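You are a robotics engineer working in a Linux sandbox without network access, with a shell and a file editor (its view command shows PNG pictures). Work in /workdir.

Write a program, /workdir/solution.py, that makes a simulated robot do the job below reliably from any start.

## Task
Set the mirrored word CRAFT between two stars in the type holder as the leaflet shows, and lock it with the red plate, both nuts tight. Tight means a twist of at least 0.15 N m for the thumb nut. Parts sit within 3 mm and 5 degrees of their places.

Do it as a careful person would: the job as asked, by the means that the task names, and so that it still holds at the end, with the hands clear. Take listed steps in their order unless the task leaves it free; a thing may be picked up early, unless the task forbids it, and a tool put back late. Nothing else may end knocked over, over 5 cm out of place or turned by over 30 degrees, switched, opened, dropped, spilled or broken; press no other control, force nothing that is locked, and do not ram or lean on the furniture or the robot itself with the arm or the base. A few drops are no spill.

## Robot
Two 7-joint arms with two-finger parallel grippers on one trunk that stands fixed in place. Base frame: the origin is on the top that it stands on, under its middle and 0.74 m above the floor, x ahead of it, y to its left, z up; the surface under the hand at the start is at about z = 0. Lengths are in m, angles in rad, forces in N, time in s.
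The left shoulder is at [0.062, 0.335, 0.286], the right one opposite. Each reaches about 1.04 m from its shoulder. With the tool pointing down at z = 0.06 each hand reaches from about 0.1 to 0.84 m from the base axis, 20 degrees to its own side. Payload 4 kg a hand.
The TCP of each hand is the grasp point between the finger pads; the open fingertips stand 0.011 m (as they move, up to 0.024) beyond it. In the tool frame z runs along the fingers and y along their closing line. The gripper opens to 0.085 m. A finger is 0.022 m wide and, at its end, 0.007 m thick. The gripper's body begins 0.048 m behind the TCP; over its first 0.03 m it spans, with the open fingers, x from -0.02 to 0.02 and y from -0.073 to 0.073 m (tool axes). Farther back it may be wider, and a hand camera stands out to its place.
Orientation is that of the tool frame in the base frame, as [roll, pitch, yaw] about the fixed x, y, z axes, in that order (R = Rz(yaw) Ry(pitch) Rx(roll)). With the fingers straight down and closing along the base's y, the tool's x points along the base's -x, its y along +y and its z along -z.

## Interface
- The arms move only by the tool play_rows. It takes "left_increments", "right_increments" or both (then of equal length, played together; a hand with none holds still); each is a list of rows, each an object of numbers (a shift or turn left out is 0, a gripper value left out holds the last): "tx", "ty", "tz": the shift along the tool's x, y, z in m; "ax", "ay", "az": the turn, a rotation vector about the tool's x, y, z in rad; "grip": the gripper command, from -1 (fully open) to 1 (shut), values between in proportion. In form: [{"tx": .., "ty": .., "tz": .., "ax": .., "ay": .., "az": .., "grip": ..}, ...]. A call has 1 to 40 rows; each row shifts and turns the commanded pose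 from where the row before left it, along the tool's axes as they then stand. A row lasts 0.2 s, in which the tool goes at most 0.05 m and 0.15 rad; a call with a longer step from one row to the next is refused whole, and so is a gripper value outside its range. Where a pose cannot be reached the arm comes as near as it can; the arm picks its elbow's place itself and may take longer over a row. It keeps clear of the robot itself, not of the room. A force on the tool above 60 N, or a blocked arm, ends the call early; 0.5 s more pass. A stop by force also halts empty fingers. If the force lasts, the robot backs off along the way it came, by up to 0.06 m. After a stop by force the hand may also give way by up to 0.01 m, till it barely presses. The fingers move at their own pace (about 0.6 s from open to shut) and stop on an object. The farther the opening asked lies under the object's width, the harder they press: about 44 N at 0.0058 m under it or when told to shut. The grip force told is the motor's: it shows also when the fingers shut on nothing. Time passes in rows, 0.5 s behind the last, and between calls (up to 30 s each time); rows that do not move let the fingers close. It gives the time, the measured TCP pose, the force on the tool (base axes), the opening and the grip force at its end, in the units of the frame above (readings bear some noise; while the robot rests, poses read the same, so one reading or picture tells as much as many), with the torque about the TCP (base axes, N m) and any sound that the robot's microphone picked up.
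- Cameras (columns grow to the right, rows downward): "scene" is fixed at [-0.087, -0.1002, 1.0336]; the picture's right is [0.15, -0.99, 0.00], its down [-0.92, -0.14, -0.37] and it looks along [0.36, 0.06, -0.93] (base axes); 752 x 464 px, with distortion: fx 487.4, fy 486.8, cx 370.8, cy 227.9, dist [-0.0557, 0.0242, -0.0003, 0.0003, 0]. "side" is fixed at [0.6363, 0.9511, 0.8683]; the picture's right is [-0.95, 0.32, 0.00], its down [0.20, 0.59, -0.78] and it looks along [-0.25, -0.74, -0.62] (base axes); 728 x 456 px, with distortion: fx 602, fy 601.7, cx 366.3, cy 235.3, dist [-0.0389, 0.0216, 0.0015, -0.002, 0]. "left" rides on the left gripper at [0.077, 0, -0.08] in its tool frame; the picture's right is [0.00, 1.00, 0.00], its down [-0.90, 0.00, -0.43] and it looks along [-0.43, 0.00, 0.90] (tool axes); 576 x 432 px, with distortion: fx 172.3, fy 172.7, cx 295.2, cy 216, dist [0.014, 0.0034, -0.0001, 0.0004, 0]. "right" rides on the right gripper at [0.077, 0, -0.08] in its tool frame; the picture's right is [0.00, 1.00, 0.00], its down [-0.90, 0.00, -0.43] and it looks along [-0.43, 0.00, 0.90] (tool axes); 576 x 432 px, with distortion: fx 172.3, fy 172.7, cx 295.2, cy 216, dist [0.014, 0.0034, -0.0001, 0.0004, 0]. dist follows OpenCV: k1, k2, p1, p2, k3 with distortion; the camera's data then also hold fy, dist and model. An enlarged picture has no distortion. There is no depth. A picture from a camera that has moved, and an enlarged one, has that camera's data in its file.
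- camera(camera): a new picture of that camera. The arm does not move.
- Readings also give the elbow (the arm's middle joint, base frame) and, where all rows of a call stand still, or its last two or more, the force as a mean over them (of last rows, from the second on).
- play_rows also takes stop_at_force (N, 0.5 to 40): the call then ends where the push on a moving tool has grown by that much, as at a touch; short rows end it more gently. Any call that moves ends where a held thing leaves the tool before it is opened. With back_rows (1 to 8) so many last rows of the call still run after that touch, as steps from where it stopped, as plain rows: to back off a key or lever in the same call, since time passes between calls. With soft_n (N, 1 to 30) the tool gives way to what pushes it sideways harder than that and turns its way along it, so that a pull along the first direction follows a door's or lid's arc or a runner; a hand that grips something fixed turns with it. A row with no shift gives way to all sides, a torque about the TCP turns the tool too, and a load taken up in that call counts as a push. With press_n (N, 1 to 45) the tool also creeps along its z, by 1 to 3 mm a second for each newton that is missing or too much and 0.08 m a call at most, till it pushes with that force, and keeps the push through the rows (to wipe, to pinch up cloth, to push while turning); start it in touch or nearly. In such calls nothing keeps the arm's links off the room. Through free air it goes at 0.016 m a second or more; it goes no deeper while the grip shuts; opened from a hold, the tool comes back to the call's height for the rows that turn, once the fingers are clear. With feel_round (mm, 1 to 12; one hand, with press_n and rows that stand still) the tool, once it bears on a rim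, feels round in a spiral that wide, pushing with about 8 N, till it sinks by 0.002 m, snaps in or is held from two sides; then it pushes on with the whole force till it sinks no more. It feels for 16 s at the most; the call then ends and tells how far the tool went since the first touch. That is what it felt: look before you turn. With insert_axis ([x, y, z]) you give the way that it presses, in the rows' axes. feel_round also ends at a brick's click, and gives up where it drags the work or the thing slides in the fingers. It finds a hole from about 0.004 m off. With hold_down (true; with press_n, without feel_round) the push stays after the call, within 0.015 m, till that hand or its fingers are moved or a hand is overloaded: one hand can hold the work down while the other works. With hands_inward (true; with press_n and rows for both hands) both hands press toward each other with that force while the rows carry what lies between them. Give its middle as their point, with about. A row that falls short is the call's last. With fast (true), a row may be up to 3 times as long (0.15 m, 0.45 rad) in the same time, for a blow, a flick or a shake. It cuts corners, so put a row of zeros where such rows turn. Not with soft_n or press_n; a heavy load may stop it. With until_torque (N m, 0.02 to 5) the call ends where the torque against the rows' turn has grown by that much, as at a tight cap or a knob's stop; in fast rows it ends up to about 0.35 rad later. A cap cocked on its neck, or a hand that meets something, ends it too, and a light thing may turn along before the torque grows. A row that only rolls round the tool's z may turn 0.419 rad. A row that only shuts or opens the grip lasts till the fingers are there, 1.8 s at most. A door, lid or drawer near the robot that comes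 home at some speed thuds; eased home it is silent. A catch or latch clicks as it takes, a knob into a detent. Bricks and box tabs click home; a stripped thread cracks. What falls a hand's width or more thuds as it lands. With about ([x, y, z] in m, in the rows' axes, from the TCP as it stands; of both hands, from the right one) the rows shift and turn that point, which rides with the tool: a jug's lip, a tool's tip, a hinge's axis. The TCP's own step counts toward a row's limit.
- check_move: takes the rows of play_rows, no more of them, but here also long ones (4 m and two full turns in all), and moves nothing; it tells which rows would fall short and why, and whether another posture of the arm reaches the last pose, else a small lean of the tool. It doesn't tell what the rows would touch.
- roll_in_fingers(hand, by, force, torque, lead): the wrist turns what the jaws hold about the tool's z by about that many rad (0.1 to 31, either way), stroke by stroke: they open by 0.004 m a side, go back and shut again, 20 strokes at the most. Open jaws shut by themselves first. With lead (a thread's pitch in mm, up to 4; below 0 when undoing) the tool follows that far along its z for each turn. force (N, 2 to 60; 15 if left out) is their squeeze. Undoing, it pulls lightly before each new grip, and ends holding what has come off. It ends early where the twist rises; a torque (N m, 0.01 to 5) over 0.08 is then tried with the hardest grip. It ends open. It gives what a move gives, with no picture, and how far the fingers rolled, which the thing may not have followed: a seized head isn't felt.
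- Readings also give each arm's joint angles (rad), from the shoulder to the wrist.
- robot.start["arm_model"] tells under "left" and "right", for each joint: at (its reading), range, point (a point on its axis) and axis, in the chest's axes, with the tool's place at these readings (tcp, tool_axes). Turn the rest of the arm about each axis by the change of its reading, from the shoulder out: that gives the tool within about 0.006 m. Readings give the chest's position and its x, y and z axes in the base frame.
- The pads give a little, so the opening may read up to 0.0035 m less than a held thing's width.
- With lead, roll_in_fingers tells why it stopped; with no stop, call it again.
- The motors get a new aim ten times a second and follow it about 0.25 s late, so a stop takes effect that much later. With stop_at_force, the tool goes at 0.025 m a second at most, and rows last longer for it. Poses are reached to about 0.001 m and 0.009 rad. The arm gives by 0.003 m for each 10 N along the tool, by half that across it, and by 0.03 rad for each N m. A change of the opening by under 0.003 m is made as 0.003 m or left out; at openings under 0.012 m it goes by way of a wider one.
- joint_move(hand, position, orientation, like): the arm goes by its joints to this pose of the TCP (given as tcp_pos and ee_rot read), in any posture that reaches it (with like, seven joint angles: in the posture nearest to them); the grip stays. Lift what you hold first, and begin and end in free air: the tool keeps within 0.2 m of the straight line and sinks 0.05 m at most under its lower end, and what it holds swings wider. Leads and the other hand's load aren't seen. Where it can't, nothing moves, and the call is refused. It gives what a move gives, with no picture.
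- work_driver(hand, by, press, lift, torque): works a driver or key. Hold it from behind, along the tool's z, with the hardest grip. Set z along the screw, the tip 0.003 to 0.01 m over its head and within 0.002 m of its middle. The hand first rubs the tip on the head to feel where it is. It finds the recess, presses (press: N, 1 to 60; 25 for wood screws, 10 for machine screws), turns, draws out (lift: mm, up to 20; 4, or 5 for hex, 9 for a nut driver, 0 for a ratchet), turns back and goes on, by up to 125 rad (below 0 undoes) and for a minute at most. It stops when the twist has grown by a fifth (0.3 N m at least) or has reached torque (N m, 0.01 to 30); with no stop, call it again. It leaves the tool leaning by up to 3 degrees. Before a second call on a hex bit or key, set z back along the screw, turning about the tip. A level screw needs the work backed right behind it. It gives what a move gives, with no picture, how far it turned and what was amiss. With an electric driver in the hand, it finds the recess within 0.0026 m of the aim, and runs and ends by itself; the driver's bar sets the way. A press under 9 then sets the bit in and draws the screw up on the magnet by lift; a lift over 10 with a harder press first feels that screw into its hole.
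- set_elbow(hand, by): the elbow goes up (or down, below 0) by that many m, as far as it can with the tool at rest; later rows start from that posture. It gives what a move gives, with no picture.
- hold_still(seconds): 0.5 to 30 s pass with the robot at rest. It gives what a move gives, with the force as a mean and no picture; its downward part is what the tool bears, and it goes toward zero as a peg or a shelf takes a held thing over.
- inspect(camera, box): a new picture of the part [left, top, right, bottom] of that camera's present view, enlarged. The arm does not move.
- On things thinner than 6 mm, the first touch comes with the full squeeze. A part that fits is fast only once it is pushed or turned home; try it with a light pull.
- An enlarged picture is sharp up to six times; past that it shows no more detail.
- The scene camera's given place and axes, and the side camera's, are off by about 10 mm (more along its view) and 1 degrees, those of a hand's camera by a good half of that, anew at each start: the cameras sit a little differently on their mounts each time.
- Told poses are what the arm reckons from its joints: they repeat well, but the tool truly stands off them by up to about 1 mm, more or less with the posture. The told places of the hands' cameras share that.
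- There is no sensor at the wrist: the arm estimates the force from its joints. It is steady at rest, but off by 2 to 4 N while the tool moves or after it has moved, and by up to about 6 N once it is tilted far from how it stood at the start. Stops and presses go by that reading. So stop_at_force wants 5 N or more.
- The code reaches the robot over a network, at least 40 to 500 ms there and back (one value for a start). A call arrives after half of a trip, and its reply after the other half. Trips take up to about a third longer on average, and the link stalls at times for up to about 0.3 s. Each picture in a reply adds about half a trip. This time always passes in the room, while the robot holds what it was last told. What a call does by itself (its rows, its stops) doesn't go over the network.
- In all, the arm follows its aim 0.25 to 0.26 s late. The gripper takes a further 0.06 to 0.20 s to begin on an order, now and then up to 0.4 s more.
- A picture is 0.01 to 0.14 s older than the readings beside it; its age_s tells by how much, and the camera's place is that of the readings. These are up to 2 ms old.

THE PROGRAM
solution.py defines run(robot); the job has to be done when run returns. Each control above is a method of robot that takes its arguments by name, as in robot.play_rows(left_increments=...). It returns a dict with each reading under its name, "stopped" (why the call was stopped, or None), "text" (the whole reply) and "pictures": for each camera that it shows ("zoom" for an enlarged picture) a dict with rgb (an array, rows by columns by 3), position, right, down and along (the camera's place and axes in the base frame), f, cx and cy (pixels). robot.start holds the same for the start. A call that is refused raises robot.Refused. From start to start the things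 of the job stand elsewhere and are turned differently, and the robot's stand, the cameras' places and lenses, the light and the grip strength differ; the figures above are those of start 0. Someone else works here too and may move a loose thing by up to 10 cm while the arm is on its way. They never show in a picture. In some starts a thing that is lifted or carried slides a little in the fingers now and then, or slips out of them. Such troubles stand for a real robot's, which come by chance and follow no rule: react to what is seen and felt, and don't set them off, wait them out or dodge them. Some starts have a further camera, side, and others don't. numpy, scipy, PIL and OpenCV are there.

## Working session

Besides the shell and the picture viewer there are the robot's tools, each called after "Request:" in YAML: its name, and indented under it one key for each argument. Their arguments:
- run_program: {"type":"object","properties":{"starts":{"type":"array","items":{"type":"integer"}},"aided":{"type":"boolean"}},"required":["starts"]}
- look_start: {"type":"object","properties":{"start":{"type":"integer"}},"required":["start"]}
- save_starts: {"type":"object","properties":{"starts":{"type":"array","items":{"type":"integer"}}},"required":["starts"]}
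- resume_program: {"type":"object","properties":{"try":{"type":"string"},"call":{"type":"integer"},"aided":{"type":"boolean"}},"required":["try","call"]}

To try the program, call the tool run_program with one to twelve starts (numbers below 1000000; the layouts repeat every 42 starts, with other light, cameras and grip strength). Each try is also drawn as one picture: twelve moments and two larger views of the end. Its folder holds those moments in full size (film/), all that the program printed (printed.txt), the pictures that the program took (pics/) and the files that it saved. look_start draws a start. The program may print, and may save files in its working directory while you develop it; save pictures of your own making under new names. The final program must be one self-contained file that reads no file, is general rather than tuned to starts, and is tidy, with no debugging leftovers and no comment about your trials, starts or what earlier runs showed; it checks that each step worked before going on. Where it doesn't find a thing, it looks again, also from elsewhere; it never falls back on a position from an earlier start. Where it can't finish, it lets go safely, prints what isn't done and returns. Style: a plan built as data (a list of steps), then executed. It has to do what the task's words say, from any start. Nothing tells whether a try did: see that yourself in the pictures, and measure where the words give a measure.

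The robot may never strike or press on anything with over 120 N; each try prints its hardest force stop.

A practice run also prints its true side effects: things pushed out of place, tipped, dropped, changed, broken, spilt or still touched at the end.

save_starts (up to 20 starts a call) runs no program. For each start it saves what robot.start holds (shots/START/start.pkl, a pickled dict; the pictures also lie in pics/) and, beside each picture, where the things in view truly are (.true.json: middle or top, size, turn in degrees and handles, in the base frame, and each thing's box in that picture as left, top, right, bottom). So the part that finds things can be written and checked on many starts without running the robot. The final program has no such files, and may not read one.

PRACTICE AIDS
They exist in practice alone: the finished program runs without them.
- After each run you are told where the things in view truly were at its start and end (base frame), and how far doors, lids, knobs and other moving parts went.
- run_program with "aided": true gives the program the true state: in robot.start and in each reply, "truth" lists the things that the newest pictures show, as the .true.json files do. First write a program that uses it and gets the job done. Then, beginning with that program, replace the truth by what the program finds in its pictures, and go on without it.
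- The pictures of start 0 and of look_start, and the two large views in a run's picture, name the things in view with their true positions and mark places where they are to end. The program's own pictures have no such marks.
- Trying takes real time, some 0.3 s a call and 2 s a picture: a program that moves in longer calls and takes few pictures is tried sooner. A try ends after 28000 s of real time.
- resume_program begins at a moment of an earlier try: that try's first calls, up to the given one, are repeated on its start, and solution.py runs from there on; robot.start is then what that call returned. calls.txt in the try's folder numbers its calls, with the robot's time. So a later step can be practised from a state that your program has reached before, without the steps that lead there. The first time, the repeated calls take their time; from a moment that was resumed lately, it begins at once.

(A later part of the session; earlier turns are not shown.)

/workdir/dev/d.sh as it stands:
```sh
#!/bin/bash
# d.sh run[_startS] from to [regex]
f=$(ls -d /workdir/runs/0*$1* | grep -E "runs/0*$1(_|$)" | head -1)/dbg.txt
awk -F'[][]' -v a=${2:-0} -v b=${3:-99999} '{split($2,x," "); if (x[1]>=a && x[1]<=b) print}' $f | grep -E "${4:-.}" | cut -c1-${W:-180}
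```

```bash
cd /workdir/dev; grep -E "SIL|truth|DROP|TAKE|STOP|Setback|lower_onto" ../runs/035_start0/dbg.txt | cut -c1-170; W=250 ./d.sh 35 470 521 "recog|measure|fit|choose|straight"
```

```text
[ 18   6 1481.7] SIL plate 5 views merit 0.95 centre [ 253.09 -130.79   12.81] tilt 30 up [0.   0.5  0.86] (2.2s)
[ 18   6 1481.7]    truth keeper plate [ 253. -131.   13.] tilt 29 yaw 7.0
[ 26   7 1506.5] TAKE plate left w 10 q [ 0.65 -1.25  0.04  1.39 -0.    0.53] cost 3.2 strain 1.2 residual 0
[ 43  10 1536.2] TAKE plate left w 44 q [ 0.44 -0.76  0.02 -2.38  0.14 -0.  ] cost 0.7 strain 0.6 residual 0
[ 52  10 1554.2] DROP plate at [31.48 35.75 82.68|292.0 -54.6 -3061.0]
[ 52  10 1554.2] >> Setback in 'lay the plate on': practice drop of plate
[ 76  18 1576.8] SIL plate 7 views merit 0.94 centre [ 274.65 -126.26   12.98] tilt 32 up [-0.   -0.53  0.85] (3.6s)
[ 76  18 1576.8]    truth keeper plate [ 275. -126.   14.] tilt 30 yaw 7.0
[ 82  19 1595.4] TAKE plate left w 10 q [ 0.66 -1.22  0.04 -1.79 -0.   -0.55] cost 3.2 strain 1.6 residual 0
[ 99  22 1624.1] TAKE plate left w 44 q [ 0.4  -0.84  0.02  0.84  0.   -0.  ] cost 0.4 strain 0.9 residual 8
[109  22 1642.0] DROP plate at [-2.31 25.28 86.90|26.3 -3.4 134.2]
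[109  22 1642.0] >> Setback in 'lay the plate on': practice drop of plate
[133  30 1669.0] SIL plate 7 views merit 0.94 centre [ 319.16 -121.78   12.61] tilt 30 up [-0.   -0.5   0.87] (3.7s)
[133  30 1669.0]    truth keeper plate [ 320. -122.   13.] tilt 29 yaw 7.0
[139  31 1689.0] TAKE plate left w 10 q [ 0.66 -1.15  0.04 -1.86  0.   -0.52] cost 3.2 strain 1.5 residual 0
[156  34 1721.9] TAKE plate left w 44 q [ 0.43 -0.76  0.02 -2.38  0.14 -0.  ] cost 0.7 strain 0.6 residual 0
[165  34 1740.2] DROP plate at [6.29 -13.86 69.55|180.0 -61.8 294.3]
[165  34 1740.2] >> Setback in 'lay the plate on': practice drop of plate
[189  42 1764.3] SIL plate 7 views merit 0.94 centre [277.87 -33.96  12.98] tilt 31 up [0.   0.52 0.85] (2.8s)
[189  42 1764.3]    truth keeper plate [278. -35.  13.] tilt 29 yaw 7.0
[195  43 1784.5] TAKE plate left w 10 q [ 0.32 -0.67  0.04  0.8  -0.14 -0.55] cost 3.4 strain 1.2 residual 0
[204  43 1802.8] STOP stopped in row 10 (left hand): the force on the tool changed by as much as was asked; the commanded pose now lies on the row's line, as far along as
[212  46 1814.0] TAKE plate left w 44 q [ 0.41 -0.81  0.02 -2.33  0.14 -0.  ] cost 0.7 strain 0.6 residual 0
[229  51 1838.9] lower_onto left 0.98 load in holder [0.25 -0.37 0.98|-0.0 0.5 1.9] F [1.7, -2.2, -0.5] (7.6s)
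[249  55 1864.4] DROP nut at [-58.14 14.12 66.42|-202.9 111.5 1058.1]
[249  55 1864.4] >> Setback in 'put a nut on the stud at the free end': practice drop of nut
[273  63 1889.4] SIL nut 7 views merit 0.87 centre [ 367.2  -123.71    5.62] tilt 3 up [ 0.05 -0.    1.  ] (3.1s)
[273  63 1889.4]    truth thumb nut [ 368. -124.    6.] tilt 180 yaw -173.0
[280  65 1902.4] TAKE nut left w 23 q [ 0.55 -0.98  0.03 -0.76  0.   -0.  ] cost 1.9 strain 0.0 residual 0
[304  66 1947.5] DROP nut at [-94.44 32.25 106.57|-506.2 79.4 312.5]
[304  66 1947.5] >> Setback in 'put a nut on the stud at the free end': practice drop of nut
[328  74 1971.6] SIL nut 7 views merit 0.93 centre [ 398.15 -177.47   11.18] tilt 88 up [1.   0.   0.04] (3.1s)
[328  74 1971.6]    truth thumb nut [ 399. -177.   12.] tilt 90 yaw 165.0
[334  75 1984.8] TAKE nut left w 23 q [ 0.64 -1.04  0.03 -0.77 -0.14 -0.  ] cost 1.7 strain 0.0 residual 24
[357  76 2033.3] DROP nut at [-73.08 -8.60 51.81|277.9 -312.6 753.4]
[357  76 2033.3] >> Setback in 'put a nut on the stud at the free end': practice drop of nut
[383  84 2058.6] SIL nut 7 views merit 0.84 centre [388.43 -60.97  37.47] tilt 88 up [1.   0.   0.04] (3.2s)
[383  84 2058.6]    truth star type block [356. -71.  26.] tilt 0 yaw -173.0
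[391  85 2081.8] TAKE nut right w 23 q [ 0.45  1.07  0.06  1.21 -0.56 -0.  ] cost 2.1 strain 1.5 residual 32
[428  93 2128.8] SIL nut 7 views merit 0.96 centre [421.82  58.36   6.15] tilt 4 up [ 0.08 -0.    1.  ] (3.0s)
[428  93 2128.8]    truth star type block [356. -71.  26.] tilt 0 yaw -173.0
[444  96 2157.7] DROP nut at [-41.79 -37.76 53.38|-413.7 -12.4 393.7]
[444  96 2157.7] >> Setback in 'put a nut on the stud at the free end': practice drop of nut
[470 104 2188.5] SIL nut 7 views merit 0.96 centre [302.97   8.55   6.25] tilt 2 up [0.03 0.   1.  ] (3.4s)
[470 104 2188.5]    truth thumb nut [303.   9.   6.] tilt 0 yaw 167.0
[495 111 2224.5] lower_onto left -0.15 load in holder [-0.36 0.00 -0.15|-1.1 0.3 -0.9] F [0.0, -2.3, 1.6] (5.5s)
[517 116 2257.2] lower_onto left 0.97 load in holder [-0.25 0.03 0.97|1.1 -1.5 -2.9] F [-0.2, 0.0, -1.3] (5.6s)
[471 105 2188.5] recognise nut (303.2 8.7 0.0|-146.4) 
[474 106 2196.8] choose nut (422.2 58.4 0.0|-84.7) right final True q [ 0.53  0.82  0.03 -1.77  0.   -0.  ] goal (-102.0 0.0 32.5|90.0) 
[478 107 2203.1] recognise nut (421.5 58.2 0.0|-84.7) 
[479 107 2205.8] straight False (421.5 58.2 50.8|-54.7) err [-0.43 0.49 1.12|0.6 2.0 3.9] F [1.4, -0.3, 0.9] 
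[480 107 2207.4] straight False (421.5 58.2 50.8|-54.7) err [-0.43 0.49 1.02|0.6 2.0 3.9] F [0.9, -0.1, 0.4] 
[481 107 2208.3] straight False (421.5 58.2 50.8|-54.7) err [-0.37 0.40 0.92|0.6 2.0 3.9] F [0.9, -0.1, 0.5] 
[482 107 2210.2] straight False (421.5 58.2 26.8|-54.7) err [0.50 0.04 -0.18|-1.6 2.0 -4.1] F [-0.5, -1.4, 2.0] 
[484 107 2213.5] straight False (421.6 58.1 76.9|-54.5) err [0.30 0.11 -0.06|-0.8 -1.0 -2.0] F [0.1, -1.0, -1.0] 
[489 110 2216.2] fit sup 0.89 n [(138, 138), (242, 242), (122, 126)] (299.3 -78.7 0.3|-172.5) d[-0.53 0.50 0.29|3.5 0.9 -0.3] 
[489 110 2216.2] fit sup 1.00 n [(0, 0), (20, 20), (20, 20)] (244.2 -85.5 12.0|-173.0) d[0.23 -0.15 0.00|0.0 0.0 2.2] 
[489 110 2216.2] fit sup 1.00 n [(20, 20), (20, 20), (0, 0)] (355.9 -71.4 12.0|-172.6) d[-0.02 -0.10 0.00|0.0 0.0 -0.8] 
[489 110 2216.2] fit sup 1.00 n [(22, 22), (22, 22), (0, 0)] (339.0 -73.0 12.0|-172.5) d[-0.00 -0.22 0.00|0.0 0.0 0.6] 
[489 110 2216.2] fit sup 1.00 n [(24, 24), (24, 24), (0, 0)] (321.7 -75.7 12.0|-172.5) d[-0.03 -0.20 0.00|0.0 0.0 5.2] 
[489 110 2216.2] fit sup 1.00 n [(20, 20), (28, 28), (0, 0)] (302.2 -77.7 12.0|-172.6) d[0.04 -0.21 0.00|0.0 0.0 -0.7] 
[489 110 2216.2] fit sup 1.00 n [(0, 0), (43, 43), (31, 31)] (281.4 -80.9 12.0|-172.8) d[0.10 -0.25 0.00|0.0 0.0 -2.8] 
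[489 110 2216.2] fit sup 1.00 n [(0, 0), (28, 28), (28, 28)] (262.0 -83.4 12.0|-172.6) d[0.19 -0.18 0.00|0.0 0.0 -1.3] 
[489 110 2216.2] measure_holder True (299.3 -78.7 0.0|-172.5) seats *(55.5 -0.4 12.0|-0.5) *(-57.1 0.2 12.0|-0.1) T(-40.1 -0.5 12.0|-0.0) F(-22.6 -0.1 12.0|-0.0) A(-3.0 -0.6 12.0|-0.1) R(18.0 -0.2 12.0|-0.3) C(37.6 -0.2 12.0|-0.1) plate(0.0 0.0 20.0|
[490 111 2216.2] fit sup 0.66 n [(20, 22)] (272.1 -44.4 112.7|-82.7) d[-0.14 -0.13 -0.02|0.1 0.1 0.0] 
[490 111 2216.2] fit sup 0.83 n [(21, 23)] (271.9 -43.8 112.1|-82.7) d[-0.72 -0.26 -0.64|-0.1 12.4 0.0] 
[490 111 2216.2] measure_load hold [-1.11 0.19 -27.74|4.2 14.6 -527.7] w 24.8 
[493 111 2221.3] straight False (400.9 -66.0 77.7|-52.3) err [0.18 0.15 0.55|-0.8 -0.8 0.9] F [-0.7, -0.3, -0.6] 
[494 111 2222.6] straight False (400.9 -66.0 68.2|-52.3) err [0.21 -0.20 0.25|-0.8 -0.8 0.9] F [-0.2, -1.2, 1.0] 
[495 111 2224.5] straight False (400.9 -66.0 60.2|-52.3) err [-0.29 -0.21 0.14|-0.8 -0.8 0.9] F [0.0, -2.3, 1.6] 
[497 111 2227.1] straight False (400.8 -65.0 110.1|-52.3) err [0.55 -0.43 -0.25|1.6 -0.4 0.4] F [0.0, -0.8, -0.9] 
[497 111 2227.1] choose nut (303.2 8.7 0.0|-146.4) left final True q [ 0.4  -0.92  0.03 -1.63  0.   -0.  ] goal (102.0 0.0 32.5|-0.0) 
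[503 112 2239.8] recognise nut (302.0 8.7 0.0|-146.4) 
[504 112 2242.2] straight False (302.0 8.7 50.8|-146.4) err [0.35 -0.27 -0.18|-3.6 -0.0 0.2] F [-1.7, -1.2, -1.0] 
[505 112 2244.3] straight False (302.0 8.7 26.8|-146.4) err [-0.14 0.12 -0.58|-3.6 -1.0 0.2] F [-1.3, -1.0, 0.7] 
[507 112 2247.3] straight False (302.1 8.9 77.1|-146.5) err [0.12 -0.25 -0.18|-2.5 -1.0 0.8] F [-1.0, -2.1, -2.4] 
[512 115 2249.5] fit sup 0.91 n [(63, 63), (161, 161), (65, 65)] (299.1 -78.1 -0.8|-172.5) d[0.17 -0.58 -0.79|-6.0 4.2 0.8] 
[512 115 2249.5] fit sup 1.00 n [(0, 0), (0, 0), (20, 20)] (243.8 -85.3 12.0|-173.1) d[0.17 0.27 0.00|0.0 0.0 -2.6] 
[512 115 2249.5] fit sup 1.00 n [(20, 20), (0, 0), (0, 0)] (355.3 -71.2 12.0|-172.6) d[0.41 0.37 0.00|0.0 0.0 0.1] 
[512 115 2249.5] fit sup 1.00 n [(22, 22), (10, 10), (0, 0)] (338.3 -72.7 12.0|-172.7) d[0.44 0.27 0.00|0.0 0.0 -4.7] 
[512 115 2249.5] fit sup 1.00 n [(1, 1), (24, 24), (0, 0)] (321.0 -75.4 12.0|-172.5) d[0.45 0.25 0.00|0.0 0.0 0.5] 
[512 115 2249.5] fit sup 1.00 n [(0, 0), (28, 28), (0, 0)] (301.7 -77.4 12.0|-172.5) d[0.34 0.22 0.00|0.0 0.0 0.7] 
[512 115 2249.5] fit sup 1.00 n [(0, 0), (43, 43), (0, 0)] (281.0 -80.6 12.0|-173.0) d[0.24 0.24 0.00|0.0 0.0 -3.2] 
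[512 115 2249.5] fit sup 1.00 n [(0, 0), (16, 16), (3, 3)] (261.6 -83.2 12.0|-172.4) d[0.20 0.23 0.00|0.0 0.0 1.8] 
[512 115 2249.5] fit sup 0.00 n [(0, 0), (0, 0), (0, 0)] (400.2 -64.7 32.0|-172.5) d[0.00 0.00 0.00|0.0 0.0 -0.0] 
[512 115 2249.5] measure_holder True (299.1 -78.1 0.0|-172.5) seats *(55.7 -0.1 12.0|-0.7) *(-56.7 0.5 12.0|-0.1) T(-39.6 -0.2 12.0|-0.3) F(-22.2 0.2 12.0|0.0) A(-2.7 -0.3 12.0|-0.1) R(18.2 0.1 12.0|-0.5) C(37.8 0.1 12.0|0.0) plate(0.0 0.0 20.0|180.0
[513 116 2249.5] fit sup 1.00 n [(23, 23)] (340.6 -73.0 112.7|-172.3) d[0.03 -0.01 -0.02|0.1 -0.4 0.0] 
[513 116 2249.5] measure_load hold [-0.02 -0.16 -27.42|-5.5 3.6 1.2] w 24.8 
[516 116 2255.3] straight False (198.0 -91.5 67.9|-172.5) err [-0.29 0.00 -0.28|1.1 -1.6 -4.1] F [1.0, -0.6, -0.1] 
[517 116 2257.2] straight False (198.0 -91.5 59.9|-172.5) err [-0.28 -0.00 -0.98|1.1 1.5 2.9] F [-0.2, 0.0, -1.3] 
[519 116 2259.9] straight False (198.3 -91.2 110.4|-172.6) err [-0.13 -0.26 -0.54|0.5 0.7 1.4] F [-0.1, -1.1, -1.2] 
```

View /workdir/runs/035_start0/film.png

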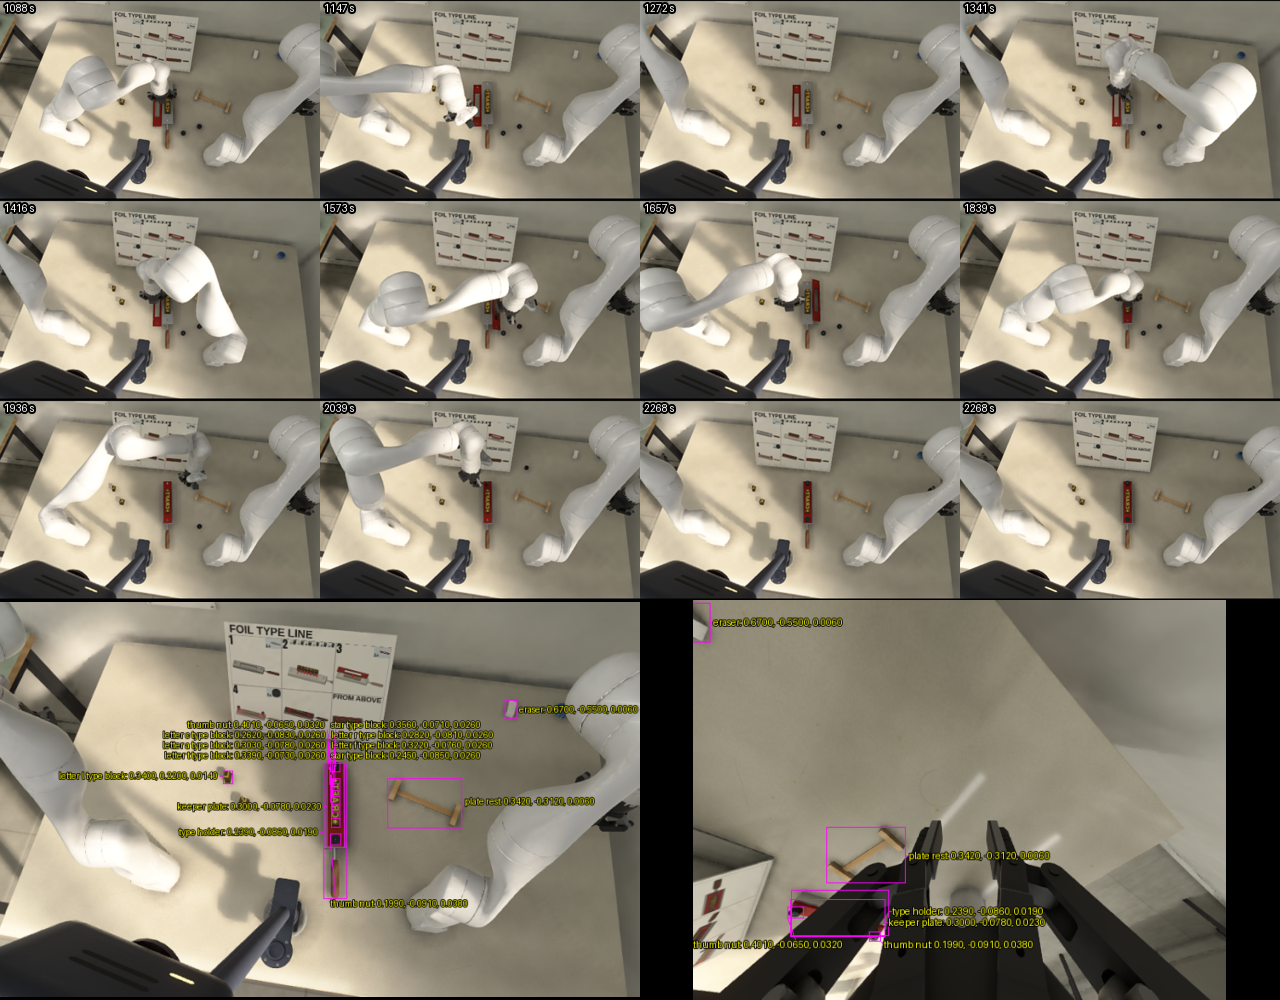

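```bash
cd /workdir/dev && mkdir -p bak/035 && cp p*.py bak/035/ && wc -l p*.py && cat build.sh && cat p0_models.py
```

```text
   306 p0_models.py
   326 p1_vision.py
   282 p2_arm.py
   491 p3_cell.py
   604 p4_job.py
     8 pm.py
  2017 total
#!/bin/bash
# build.sh [extra files]: solution.py = parts + extras
cd /workdir/dev; cat p0_models.py p1_vision.py p2_arm.py p3_cell.py p4_job.py "$@" > ../solution.py; python3 -m py_compile ../solution.py; rm -rf ../__pycache__; wc -l ../solution.py
"""Set the mirrored word CRAFT between two stars in the type holder and lock it with plate and nuts.

The job is the list of steps in PLAN at the end of this file.  Things are found by matching their
look in the pictures, and are then measured by fitting their edges in enlarged hand-camera pictures.
Poses are 4 x 4 matrices in the base frame; lengths are in m, except in the models, which are in mm.
"""
from collections import Counter
from copy import copy
from dataclasses import dataclass, field, replace
from itertools import chain, islice, product
from operator import itemgetter
from typing import Callable

import cv2
import numpy as np
from scipy.spatial.transform import Rotation

MM = 0.001
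WORD = "*CRAFT*"
first = itemgetter(0)


# ---------------------------------------------------------------- poses

def shift(x=0.0, y=0.0, z=0.0):
    pose = np.eye(4)
    pose[:3, 3] = x, y, z
    return pose


def turn(x=0.0, y=0.0, z=0.0):
    pose = np.eye(4)
    pose[:3, :3] = Rotation.from_rotvec([x, y, z]).as_matrix()
    return pose


def nudge(step):
    """The pose given by three shifts and a rotation vector."""
    return shift(*step[:3]) @ turn(*step[3:6])


def step_between(a, b):
    """The shifts and the rotation vector, in a's axes, that lead from a to b."""
    change = inverse(a) @ b
    return np.r_[change[:3, 3], Rotation.from_matrix(change[:3, :3]).as_rotvec()]


def inverse(pose):
    return np.linalg.inv(pose)


def carry(pose, points):
    return np.asarray(points) @ pose[:3, :3].T + pose[:3, 3]


def heading(pose):
    """The turn of a pose about the vertical, read from its y axis, which a tilt leaves level."""
    return np.arctan2(-pose[0, 1], pose[1, 1])


def raised(pose, by):
    return shift(z=by) @ pose


def upright(pose, z):
    """The pose laid flat at height z."""
    return shift(pose[0, 3], pose[1, 3], z) @ turn(z=heading(pose))


def tilt(pose):
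    return np.arccos(np.clip(pose[2, 2], -1, 1))


def apart(a, b):
    """The level distance between two poses."""
    return np.hypot(*(a[:2, 3] - b[:2, 3]))


def near(a, b, length, angle):
    step = step_between(a, b)
    return np.linalg.norm(step[:3]) < length and np.linalg.norm(step[3:]) < angle


def wrap(angle):
    return (angle + np.pi) % (2 * np.pi) - np.pi


CUBE_TURNS = np.array([turn(*vector) for vector in Rotation.create_group("O").as_rotvec()])


# ---------------------------------------------------------------- what the things are like (mm)

TABLE, BROWN, GOLD, RED = (186, 176, 154), (90, 64, 22), (215, 180, 85), (145, 35, 27)
STEEL, SHADE, WOOD, BLACK = (168, 165, 158), (135, 133, 128), (128, 92, 68), (36, 36, 38)
LIGHTNESS, REDNESS, YELLOWNESS = np.array([(0.33, 0.34, 0.33), (2, -2, 0), (1, 1, -2)])     # of log R, G and B
PLAIN = (LIGHTNESS, REDNESS, YELLOWNESS)
GREYISH = (0.05 * LIGHTNESS, 0.1 * REDNESS, YELLOWNESS)     # steel is as light as its glare, but never yellow
GILT = (0.5 * LIGHTNESS, 0.2 * REDNESS, LIGHTNESS + 0.7 * YELLOWNESS)      # gold stands out from brown and table
BRASSY = (-1, 10, -10, 0.5)             # weights of log R, G and B and an offset: above 0 for that colour
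REDDISH = (6, -6, 0, -3.7)
DARK = (-8, 0, 3, 22.5)
ALWAYS, FACING, AVERTED = 0, 1, -1      # when an edge shows, by how the face under it is turned to the camera

GLYPHS = {      # outlines as they stand mirrored on the blocks, holes after the outer line
    "*": [[(r * np.sin(k * np.pi / 5), r * np.cos(k * np.pi / 5)) for k, r in enumerate((6.63, 2.99) * 5)]],
    "C": [[(-1.23, 8.98), (-4.1, 7.97), (-6.16, 6.1), (-3.82, 3.5), (-2.29, 4.91), (-0.82, 5.4), (0.67, 5.24),
           (2.03, 4.44), (3.18, 2.95), (3.8, 1.03), (3.8, -1.03), (3.18, -2.95), (2.03, -4.44), (0.67, -5.24),
           (-0.82, -5.4), (-2.29, -4.91), (-3.82, -3.5), (-6.16, -6.1), (-4.1, -7.97), (-1.23, -8.98),
           (1.78, -8.66), (4.39, -7.14), (6.33, -4.65), (7.33, -1.6), (7.33, 1.6), (6.33, 4.65), (4.39, 7.14),
           (1.78, 8.66)]],
    "R": [[(7.93, 9.11), (-0.92, 9.0), (-2.31, 8.83), (-3.62, 8.41), (-4.82, 7.72), (-5.86, 6.76), (-6.58, 5.62),
           (-7.0, 4.29), (-7.03, 2.86), (-6.64, 1.49), (-5.92, 0.33), (-4.85, -0.72), (-3.05, -1.69),
           (-7.87, -9.11), (-3.71, -9.11), (0.95, -1.97), (4.41, -1.97), (4.41, -9.11), (7.93, -9.11)],
          [(-3.5, 3.82), (-3.17, 4.45), (-2.55, 4.99), (-1.48, 5.45), (4.41, 5.45), (4.41, 1.55), (-1.47, 1.55),
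           (-2.66, 2.07), (-3.21, 2.64), (-3.47, 3.14)]],
    "A": [[(-2.06, 9.08), (-9.39, -9.08), (-5.6, -9.08), (-4.1, -5.35), (4.1, -5.35), (5.6, -9.08), (9.39, -9.08),
           (2.06, 9.08)], [(0, 4.87), (2.7, -1.85), (-2.7, -1.85)]],
    "F": [[(-7.05, 9.03), (-7.05, 5.5), (3.34, 5.5), (3.34, 1.36), (-3.88, 1.36), (-3.88, -2.15), (3.34, -2.15),
           (3.34, -9.03), (6.85, -9.03), (6.85, 9.03)]],
    "T": [[(-7.6, 9.05), (-7.6, 5.5), (-1.78, 5.5), (-1.78, -9.05), (1.78, -9.05), (1.78, 5.5), (7.6, 5.5),
           (7.6, 9.05)]],
    "K": [[(-8.75, 9.08), (2.19, 0), (-8.75, -9.08), (-3.28, -9.08), (4.74, -2.4), (4.74, -9.08), (8.23, -9.08),
           (8.23, 9.08), (4.74, 9.08), (4.74, 2.4), (-3.28, 9.08)]],
    "L": [[(6.06, 9.05), (2.57, 9.05), (2.57, -5.49), (-6.1, -5.49), (-6.1, -9.05), (6.06, -9.05)]],
}
BLOCK_WIDTH = {"*": 16, "C": 19, "R": 20, "A": 22, "F": 17, "T": 18, "K": 21, "L": 15}
BLOCK_BODY, BLOCK_FOOT, FOOT_TOP, BODY_TOP, GLYPH_TOP = 22, 30, 8, 26.7, 28
RELIEF = GLYPH_TOP - BODY_TOP
ROUNDING = 1.05         # the radius of a block's edges
SLOT_LENGTH, SLOT_WIDTH, SLOT_FLOOR, HOLDER_TOP = 132, 31.4, 12, 20
SLOT_ROOM = 130         # the length that the slot has below its mouth
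STUD_X, STUD_TOP, THREAD_TOP, PITCH = 102, 38, 32, 1.0
PLATE_WIDTH, PLATE_THICK, WINDOW_WIDTH, REST_TOP, PLATE_TOP = 44, 6, 23.5, 12, 26
NUT_WIDTH, NUT_HOLE, NUT_TOP = 24, 6.6, 12
LEAFLET_SLOPE = np.radians(60)


def rectangle(length, width, x=0, y=0):
    return np.array([(-1, -1), (1, -1), (1, 1), (-1, 1)]) * (length / 2, width / 2) + (x, y)


def circle(diameter, x=0, y=0, corners=20):
    angles = np.arange(corners) * 2 * np.pi / corners
    return np.c_[np.cos(angles), np.sin(angles)] * diameter / 2 + (x, y)


def stroke(start, end, width):
    start, end = np.array(start, float), np.array(end, float)
    side = (end - start)[::-1] * (-1, 1) * width / 2 / np.linalg.norm(end - start)
    return np.array([start - side, end - side, end + side, start + side])


def rim(corners, z, contrast=(0, 0, 0), shows=ALWAYS, piece=3.0, hole=False, radius=0.0, doubt=0.0):
    """Cut an outline into pieces, a row each: middle, half span, outward normal, contrast, shows, radius, doubt.

    The contrast is the colour of the material less that of what lies beside it, or zero if that varies.
    A rounded edge is given by its axis and its radius.  The doubt is how far above or below z the edge
    may seem to lie, depending on how the face under it is lit.
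    """
    corners = np.array(corners, float)
    following = np.roll(corners, -1, 0)
    clockwise = np.sum(corners[:, 0] * following[:, 1] - corners[:, 1] * following[:, 0]) < 0
    outward = -1 if clockwise != hole else 1
    contrast = np.array(contrast) / max(np.linalg.norm(contrast), 1)
    rows = []
    for a, b in zip(corners, following):
        length = np.linalg.norm(b - a)
        count = max(1, round(length / piece))
        normal = outward * np.array([b[1] - a[1], a[0] - b[0], 0]) / length
        for k in range(count):
            middle, span = a + (b - a) * (k + 0.5) / count, (b - a) * 0.35 / count
            rows.append([*np.r_[middle, z, span, 0] * MM, *normal, *contrast, shows, radius * MM, doubt * MM])
    return np.array(rows)


def moved(edges, pose):
    """Pieces of edge, given in the frame in which their thing has this pose."""
    return np.c_[carry(pose, edges[:, :3]), edges[:, 3:6] @ pose[:3, :3].T, edges[:, 6:9] @ pose[:3, :3].T, edges[:, 9:]]


@dataclass
class Solid:
    """A box with rounded edges: the pose of its middle, the half sizes of its core, the radius round that."""
    pose: np.ndarray
    half: np.ndarray
    radius: float = 0.0

    def at(self, pose):
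        return Solid(pose @ self.pose, self.half, self.radius)

    def corners(self):
        return carry(self.pose, np.array(list(product((-1, 1), repeat=3))) * (self.half + self.radius))

    def surface(self, spacing):
        """Points that cover the faces of the box."""
        grid = np.array(list(product(*(np.linspace(-1, 1, int(2 * half / spacing) + 2) for half in self.half))))
        return carry(self.pose, grid[np.abs(grid).max(1) == 1] * self.half)

    def distance(self, points):
        beyond = np.abs((points - self.pose[:3, 3]) @ self.pose[:3, :3]) - self.half
        return np.linalg.norm(np.maximum(beyond, 0), axis=-1) + np.minimum(beyond.max(-1), 0) - self.radius


def cuboid(xs, ys, zs, radius=0):
    """The solid that spans these ranges (mm)."""
    low, high = np.array([xs, ys, zs], float).T * MM
    return Solid(shift(*(low + high) / 2), np.abs(high - low) / 2 - radius * MM, radius * MM)


def frame_parts(outer, inner, height):
    """The four bars (mm) round a window."""
    (length, width), (x, y) = np.divide(outer, 2), np.divide(inner, 2)
    return [bar for side in (-1, 1) for bar in (cuboid((-length, length), (side * y, side * width), (0, height)),
                                                cuboid((side * x, side * length), (-width, width), (0, height)))]


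@dataclass(eq=False)
class Model:
    """A kind of thing, in a frame at the middle of its underside."""
    name: str
    window: tuple           # middle x, height, length and width of the plane patch in which its look is given
    paint: list             # layers of (outlines, colour) on the table's colour
    solids: list = field(default_factory=list)
    edges: np.ndarray = None
    repeat: float = 2 * np.pi       # the turn after which it looks the same again
    slope: float = 0.0
    mix: tuple = PLAIN              # the tones by which it is told
    tint: tuple = None              # the colour that it has from every side
    parts: list = None              # the boxes that make up its shape, where the solids are too rough for that

    def shape(self):
        return self.parts or self.solids

    def middle(self):
        return self.solids[0].pose

    def radius(self):
        return np.linalg.norm(self.solids[0].half)


def block_model(glyph):
    width = BLOCK_WIDTH[glyph]
    dark = np.subtract(BROWN, TABLE)
    edges = [rim(line, GLYPH_TOP - doubt, np.subtract(GOLD, BROWN), shows, hole=k > 0, doubt=doubt)
             for k, line in enumerate(GLYPHS[glyph]) for shows, doubt in ((AVERTED, 0), (FACING, RELIEF / 2))]
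    edges += [rim(rectangle(width - 2 * ROUNDING, depth - 2 * ROUNDING), z, dark, shows, 5, radius=ROUNDING)
              for depth, z, shows in ((BLOCK_BODY, BODY_TOP - ROUNDING, AVERTED), (BLOCK_FOOT, ROUNDING, FACING))]
    across = (-width / 2, width / 2)
    return Model(glyph, (0, GLYPH_TOP, width - 2, BLOCK_BODY - 2),
                 [([rectangle(width + 1, BLOCK_FOOT)], BROWN), (GLYPHS[glyph], GOLD)],
                 [cuboid(across, (-BLOCK_BODY / 2, BLOCK_BODY / 2), (0, GLYPH_TOP)),
                  cuboid(across, (-BLOCK_FOOT / 2, BLOCK_FOOT / 2), (0, FOOT_TOP))],
                 np.vstack(edges), mix=GILT, tint=BRASSY)


BLOCKS = {glyph: block_model(glyph) for glyph in GLYPHS}
SPOT = Model(
    "small thing", (0, 18, 48, 48), [([circle(29)], BROWN), ([circle(14)], (140, 108, 48))],
    [cuboid((-15, 15), (-15, 15), (0, 30))], repeat=0)
HOLDER = Model(
    "holder", (60, HOLDER_TOP, 384, 84),
    [([rectangle(248, 68), rectangle(126, 30, 184)], (160, 153, 136)), ([rectangle(236, 56)], STEEL),
     ([rectangle(36, 6, 135)], STEEL), ([rectangle(SLOT_LENGTH, SLOT_WIDTH)], SHADE),
     ([rectangle(SLOT_LENGTH - 4, SLOT_WIDTH - 4)], STEEL), ([rectangle(92, 20, 193)], WOOD)],
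    [cuboid((-118, 118), (-28, 28), (0, HOLDER_TOP)), cuboid((118, 241), (-11, 11), (0, 22)),
     *(cuboid((x - 3, x + 3), (-3, 3), (0, STUD_TOP)) for x in (-STUD_X, STUD_X))],
    np.vstack([rim(rectangle(235.6, 55.9), HOLDER_TOP, piece=8),
               rim(rectangle(SLOT_LENGTH, SLOT_WIDTH), HOLDER_TOP, (1, 1, 1), FACING, 8, hole=True)]),
    mix=GREYISH,
    parts=[cuboid((-118, 118), (-28, 28), (0, SLOT_FLOOR)), cuboid((118, 241), (-10, 10), (0, 20)),
           *frame_parts((236, 56), (SLOT_LENGTH, SLOT_WIDTH), HOLDER_TOP)])
PLATE_LINES = [rectangle(232, PLATE_WIDTH), rectangle(SLOT_LENGTH, WINDOW_WIDTH)]
PLATE = Model(
    "plate", (0, PLATE_THICK, 260, 72), [(PLATE_LINES, RED)],
    [cuboid((-116, 116), (-PLATE_WIDTH / 2, PLATE_WIDTH / 2), (0, PLATE_THICK))],
    np.vstack([rim(line, z, (1, -2, -1), shows, 8, hole=k > 0) for k, line in enumerate(PLATE_LINES)
               for z, shows in ((PLATE_THICK, AVERTED), (0, FACING))]),
    repeat=np.pi, tint=REDDISH, parts=frame_parts((232, PLATE_WIDTH), (SLOT_LENGTH, WINDOW_WIDTH), PLATE_THICK))
REST = Model(
    "plate rest", (0, REST_TOP, 184, 64), [],
    [cuboid((-92, 92), (-10, 10), (0, REST_TOP)), *(cuboid((x - 7, x + 7), (-32, 32), (0, REST_TOP)) for x in (-85, 85))])
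NUT = Model(
    "nut", (0, 6, 44, 44), [([circle(27)], BLACK)], [cuboid((-12, 12), (-12, 12), (0, NUT_TOP))],
    np.vstack([rim(circle(NUT_WIDTH), NUT_TOP, (-1, -1, -1), AVERTED, 4),
               rim(circle(NUT_WIDTH), 0, (-1, -1, -1), FACING, 4),
               rim(circle(NUT_HOLE, corners=10), NUT_TOP, (1, 1, 1), hole=True)]),
    repeat=0, tint=DARK,
    parts=[cuboid((-11.6, 11.6), (-4.8, 4.8), (0, NUT_TOP)).at(turn(z=k * np.pi / 4)) for k in range(4)])
SMALL = (SPOT, NUT, *BLOCKS.values())
LEAFLET = Model(
    "leaflet", (0, 132, 412, 292),
    [([rectangle(430, 310)], (215, 210, 198)),
     ([stroke((-196, 134), (8, 134), 17), stroke((70, -22), (198, -22), 13), stroke((-38, 113), (64, 113), 10),
       stroke((-194, 46), (-113, 31), 21)], (140, 137, 128)),
     ([stroke((-49, 38), (50, 20), 23), stroke((75, 39), (157, 25), 16), stroke((165, 24), (197, 20), 8),
       stroke((-106, -106), (-75, -111), 8)], (172, 166, 150)),
     ([stroke((-195, -90), (-115, -104), 22)], (170, 135, 118)),
     ([stroke((77, 54), (156, 41), 14), stroke((-26, 38), (27, 32), 9)], (150, 70, 65)),
     ([stroke((-60, -74), (20, -88), 20), stroke((73, -88), (155, -88), 19)], (95, 52, 44)),
     ([stroke((-105, 29), (-74, 25), 8), stroke((-26, 49), (28, 41), 13), stroke((29, -91), (60, -94), 8),
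       stroke((163, -88), (197, -88), 8)], (80, 62, 44)),
     ([rectangle(9, 20, x, y) for x, y in ((-194, 105), (-58, 104), (76, 105), (-194, -26))], (85, 83, 78)),
     ([circle(24, -83, -27)], (52, 52, 50))],
    [Solid(shift(z=0.132) @ turn(x=LEAFLET_SLOPE), np.array([0.21, 0.153, 0.004])),
     cuboid((-210, 210), (-76, 117), (0, 10)), cuboid((-210, 210), (20, 90), (0, 160))], slope=LEAFLET_SLOPE)
WALL = cuboid((-2000, 2000), (190, 1000), (0, 2000))        # behind the leaflet, in the leaflet's frame
```

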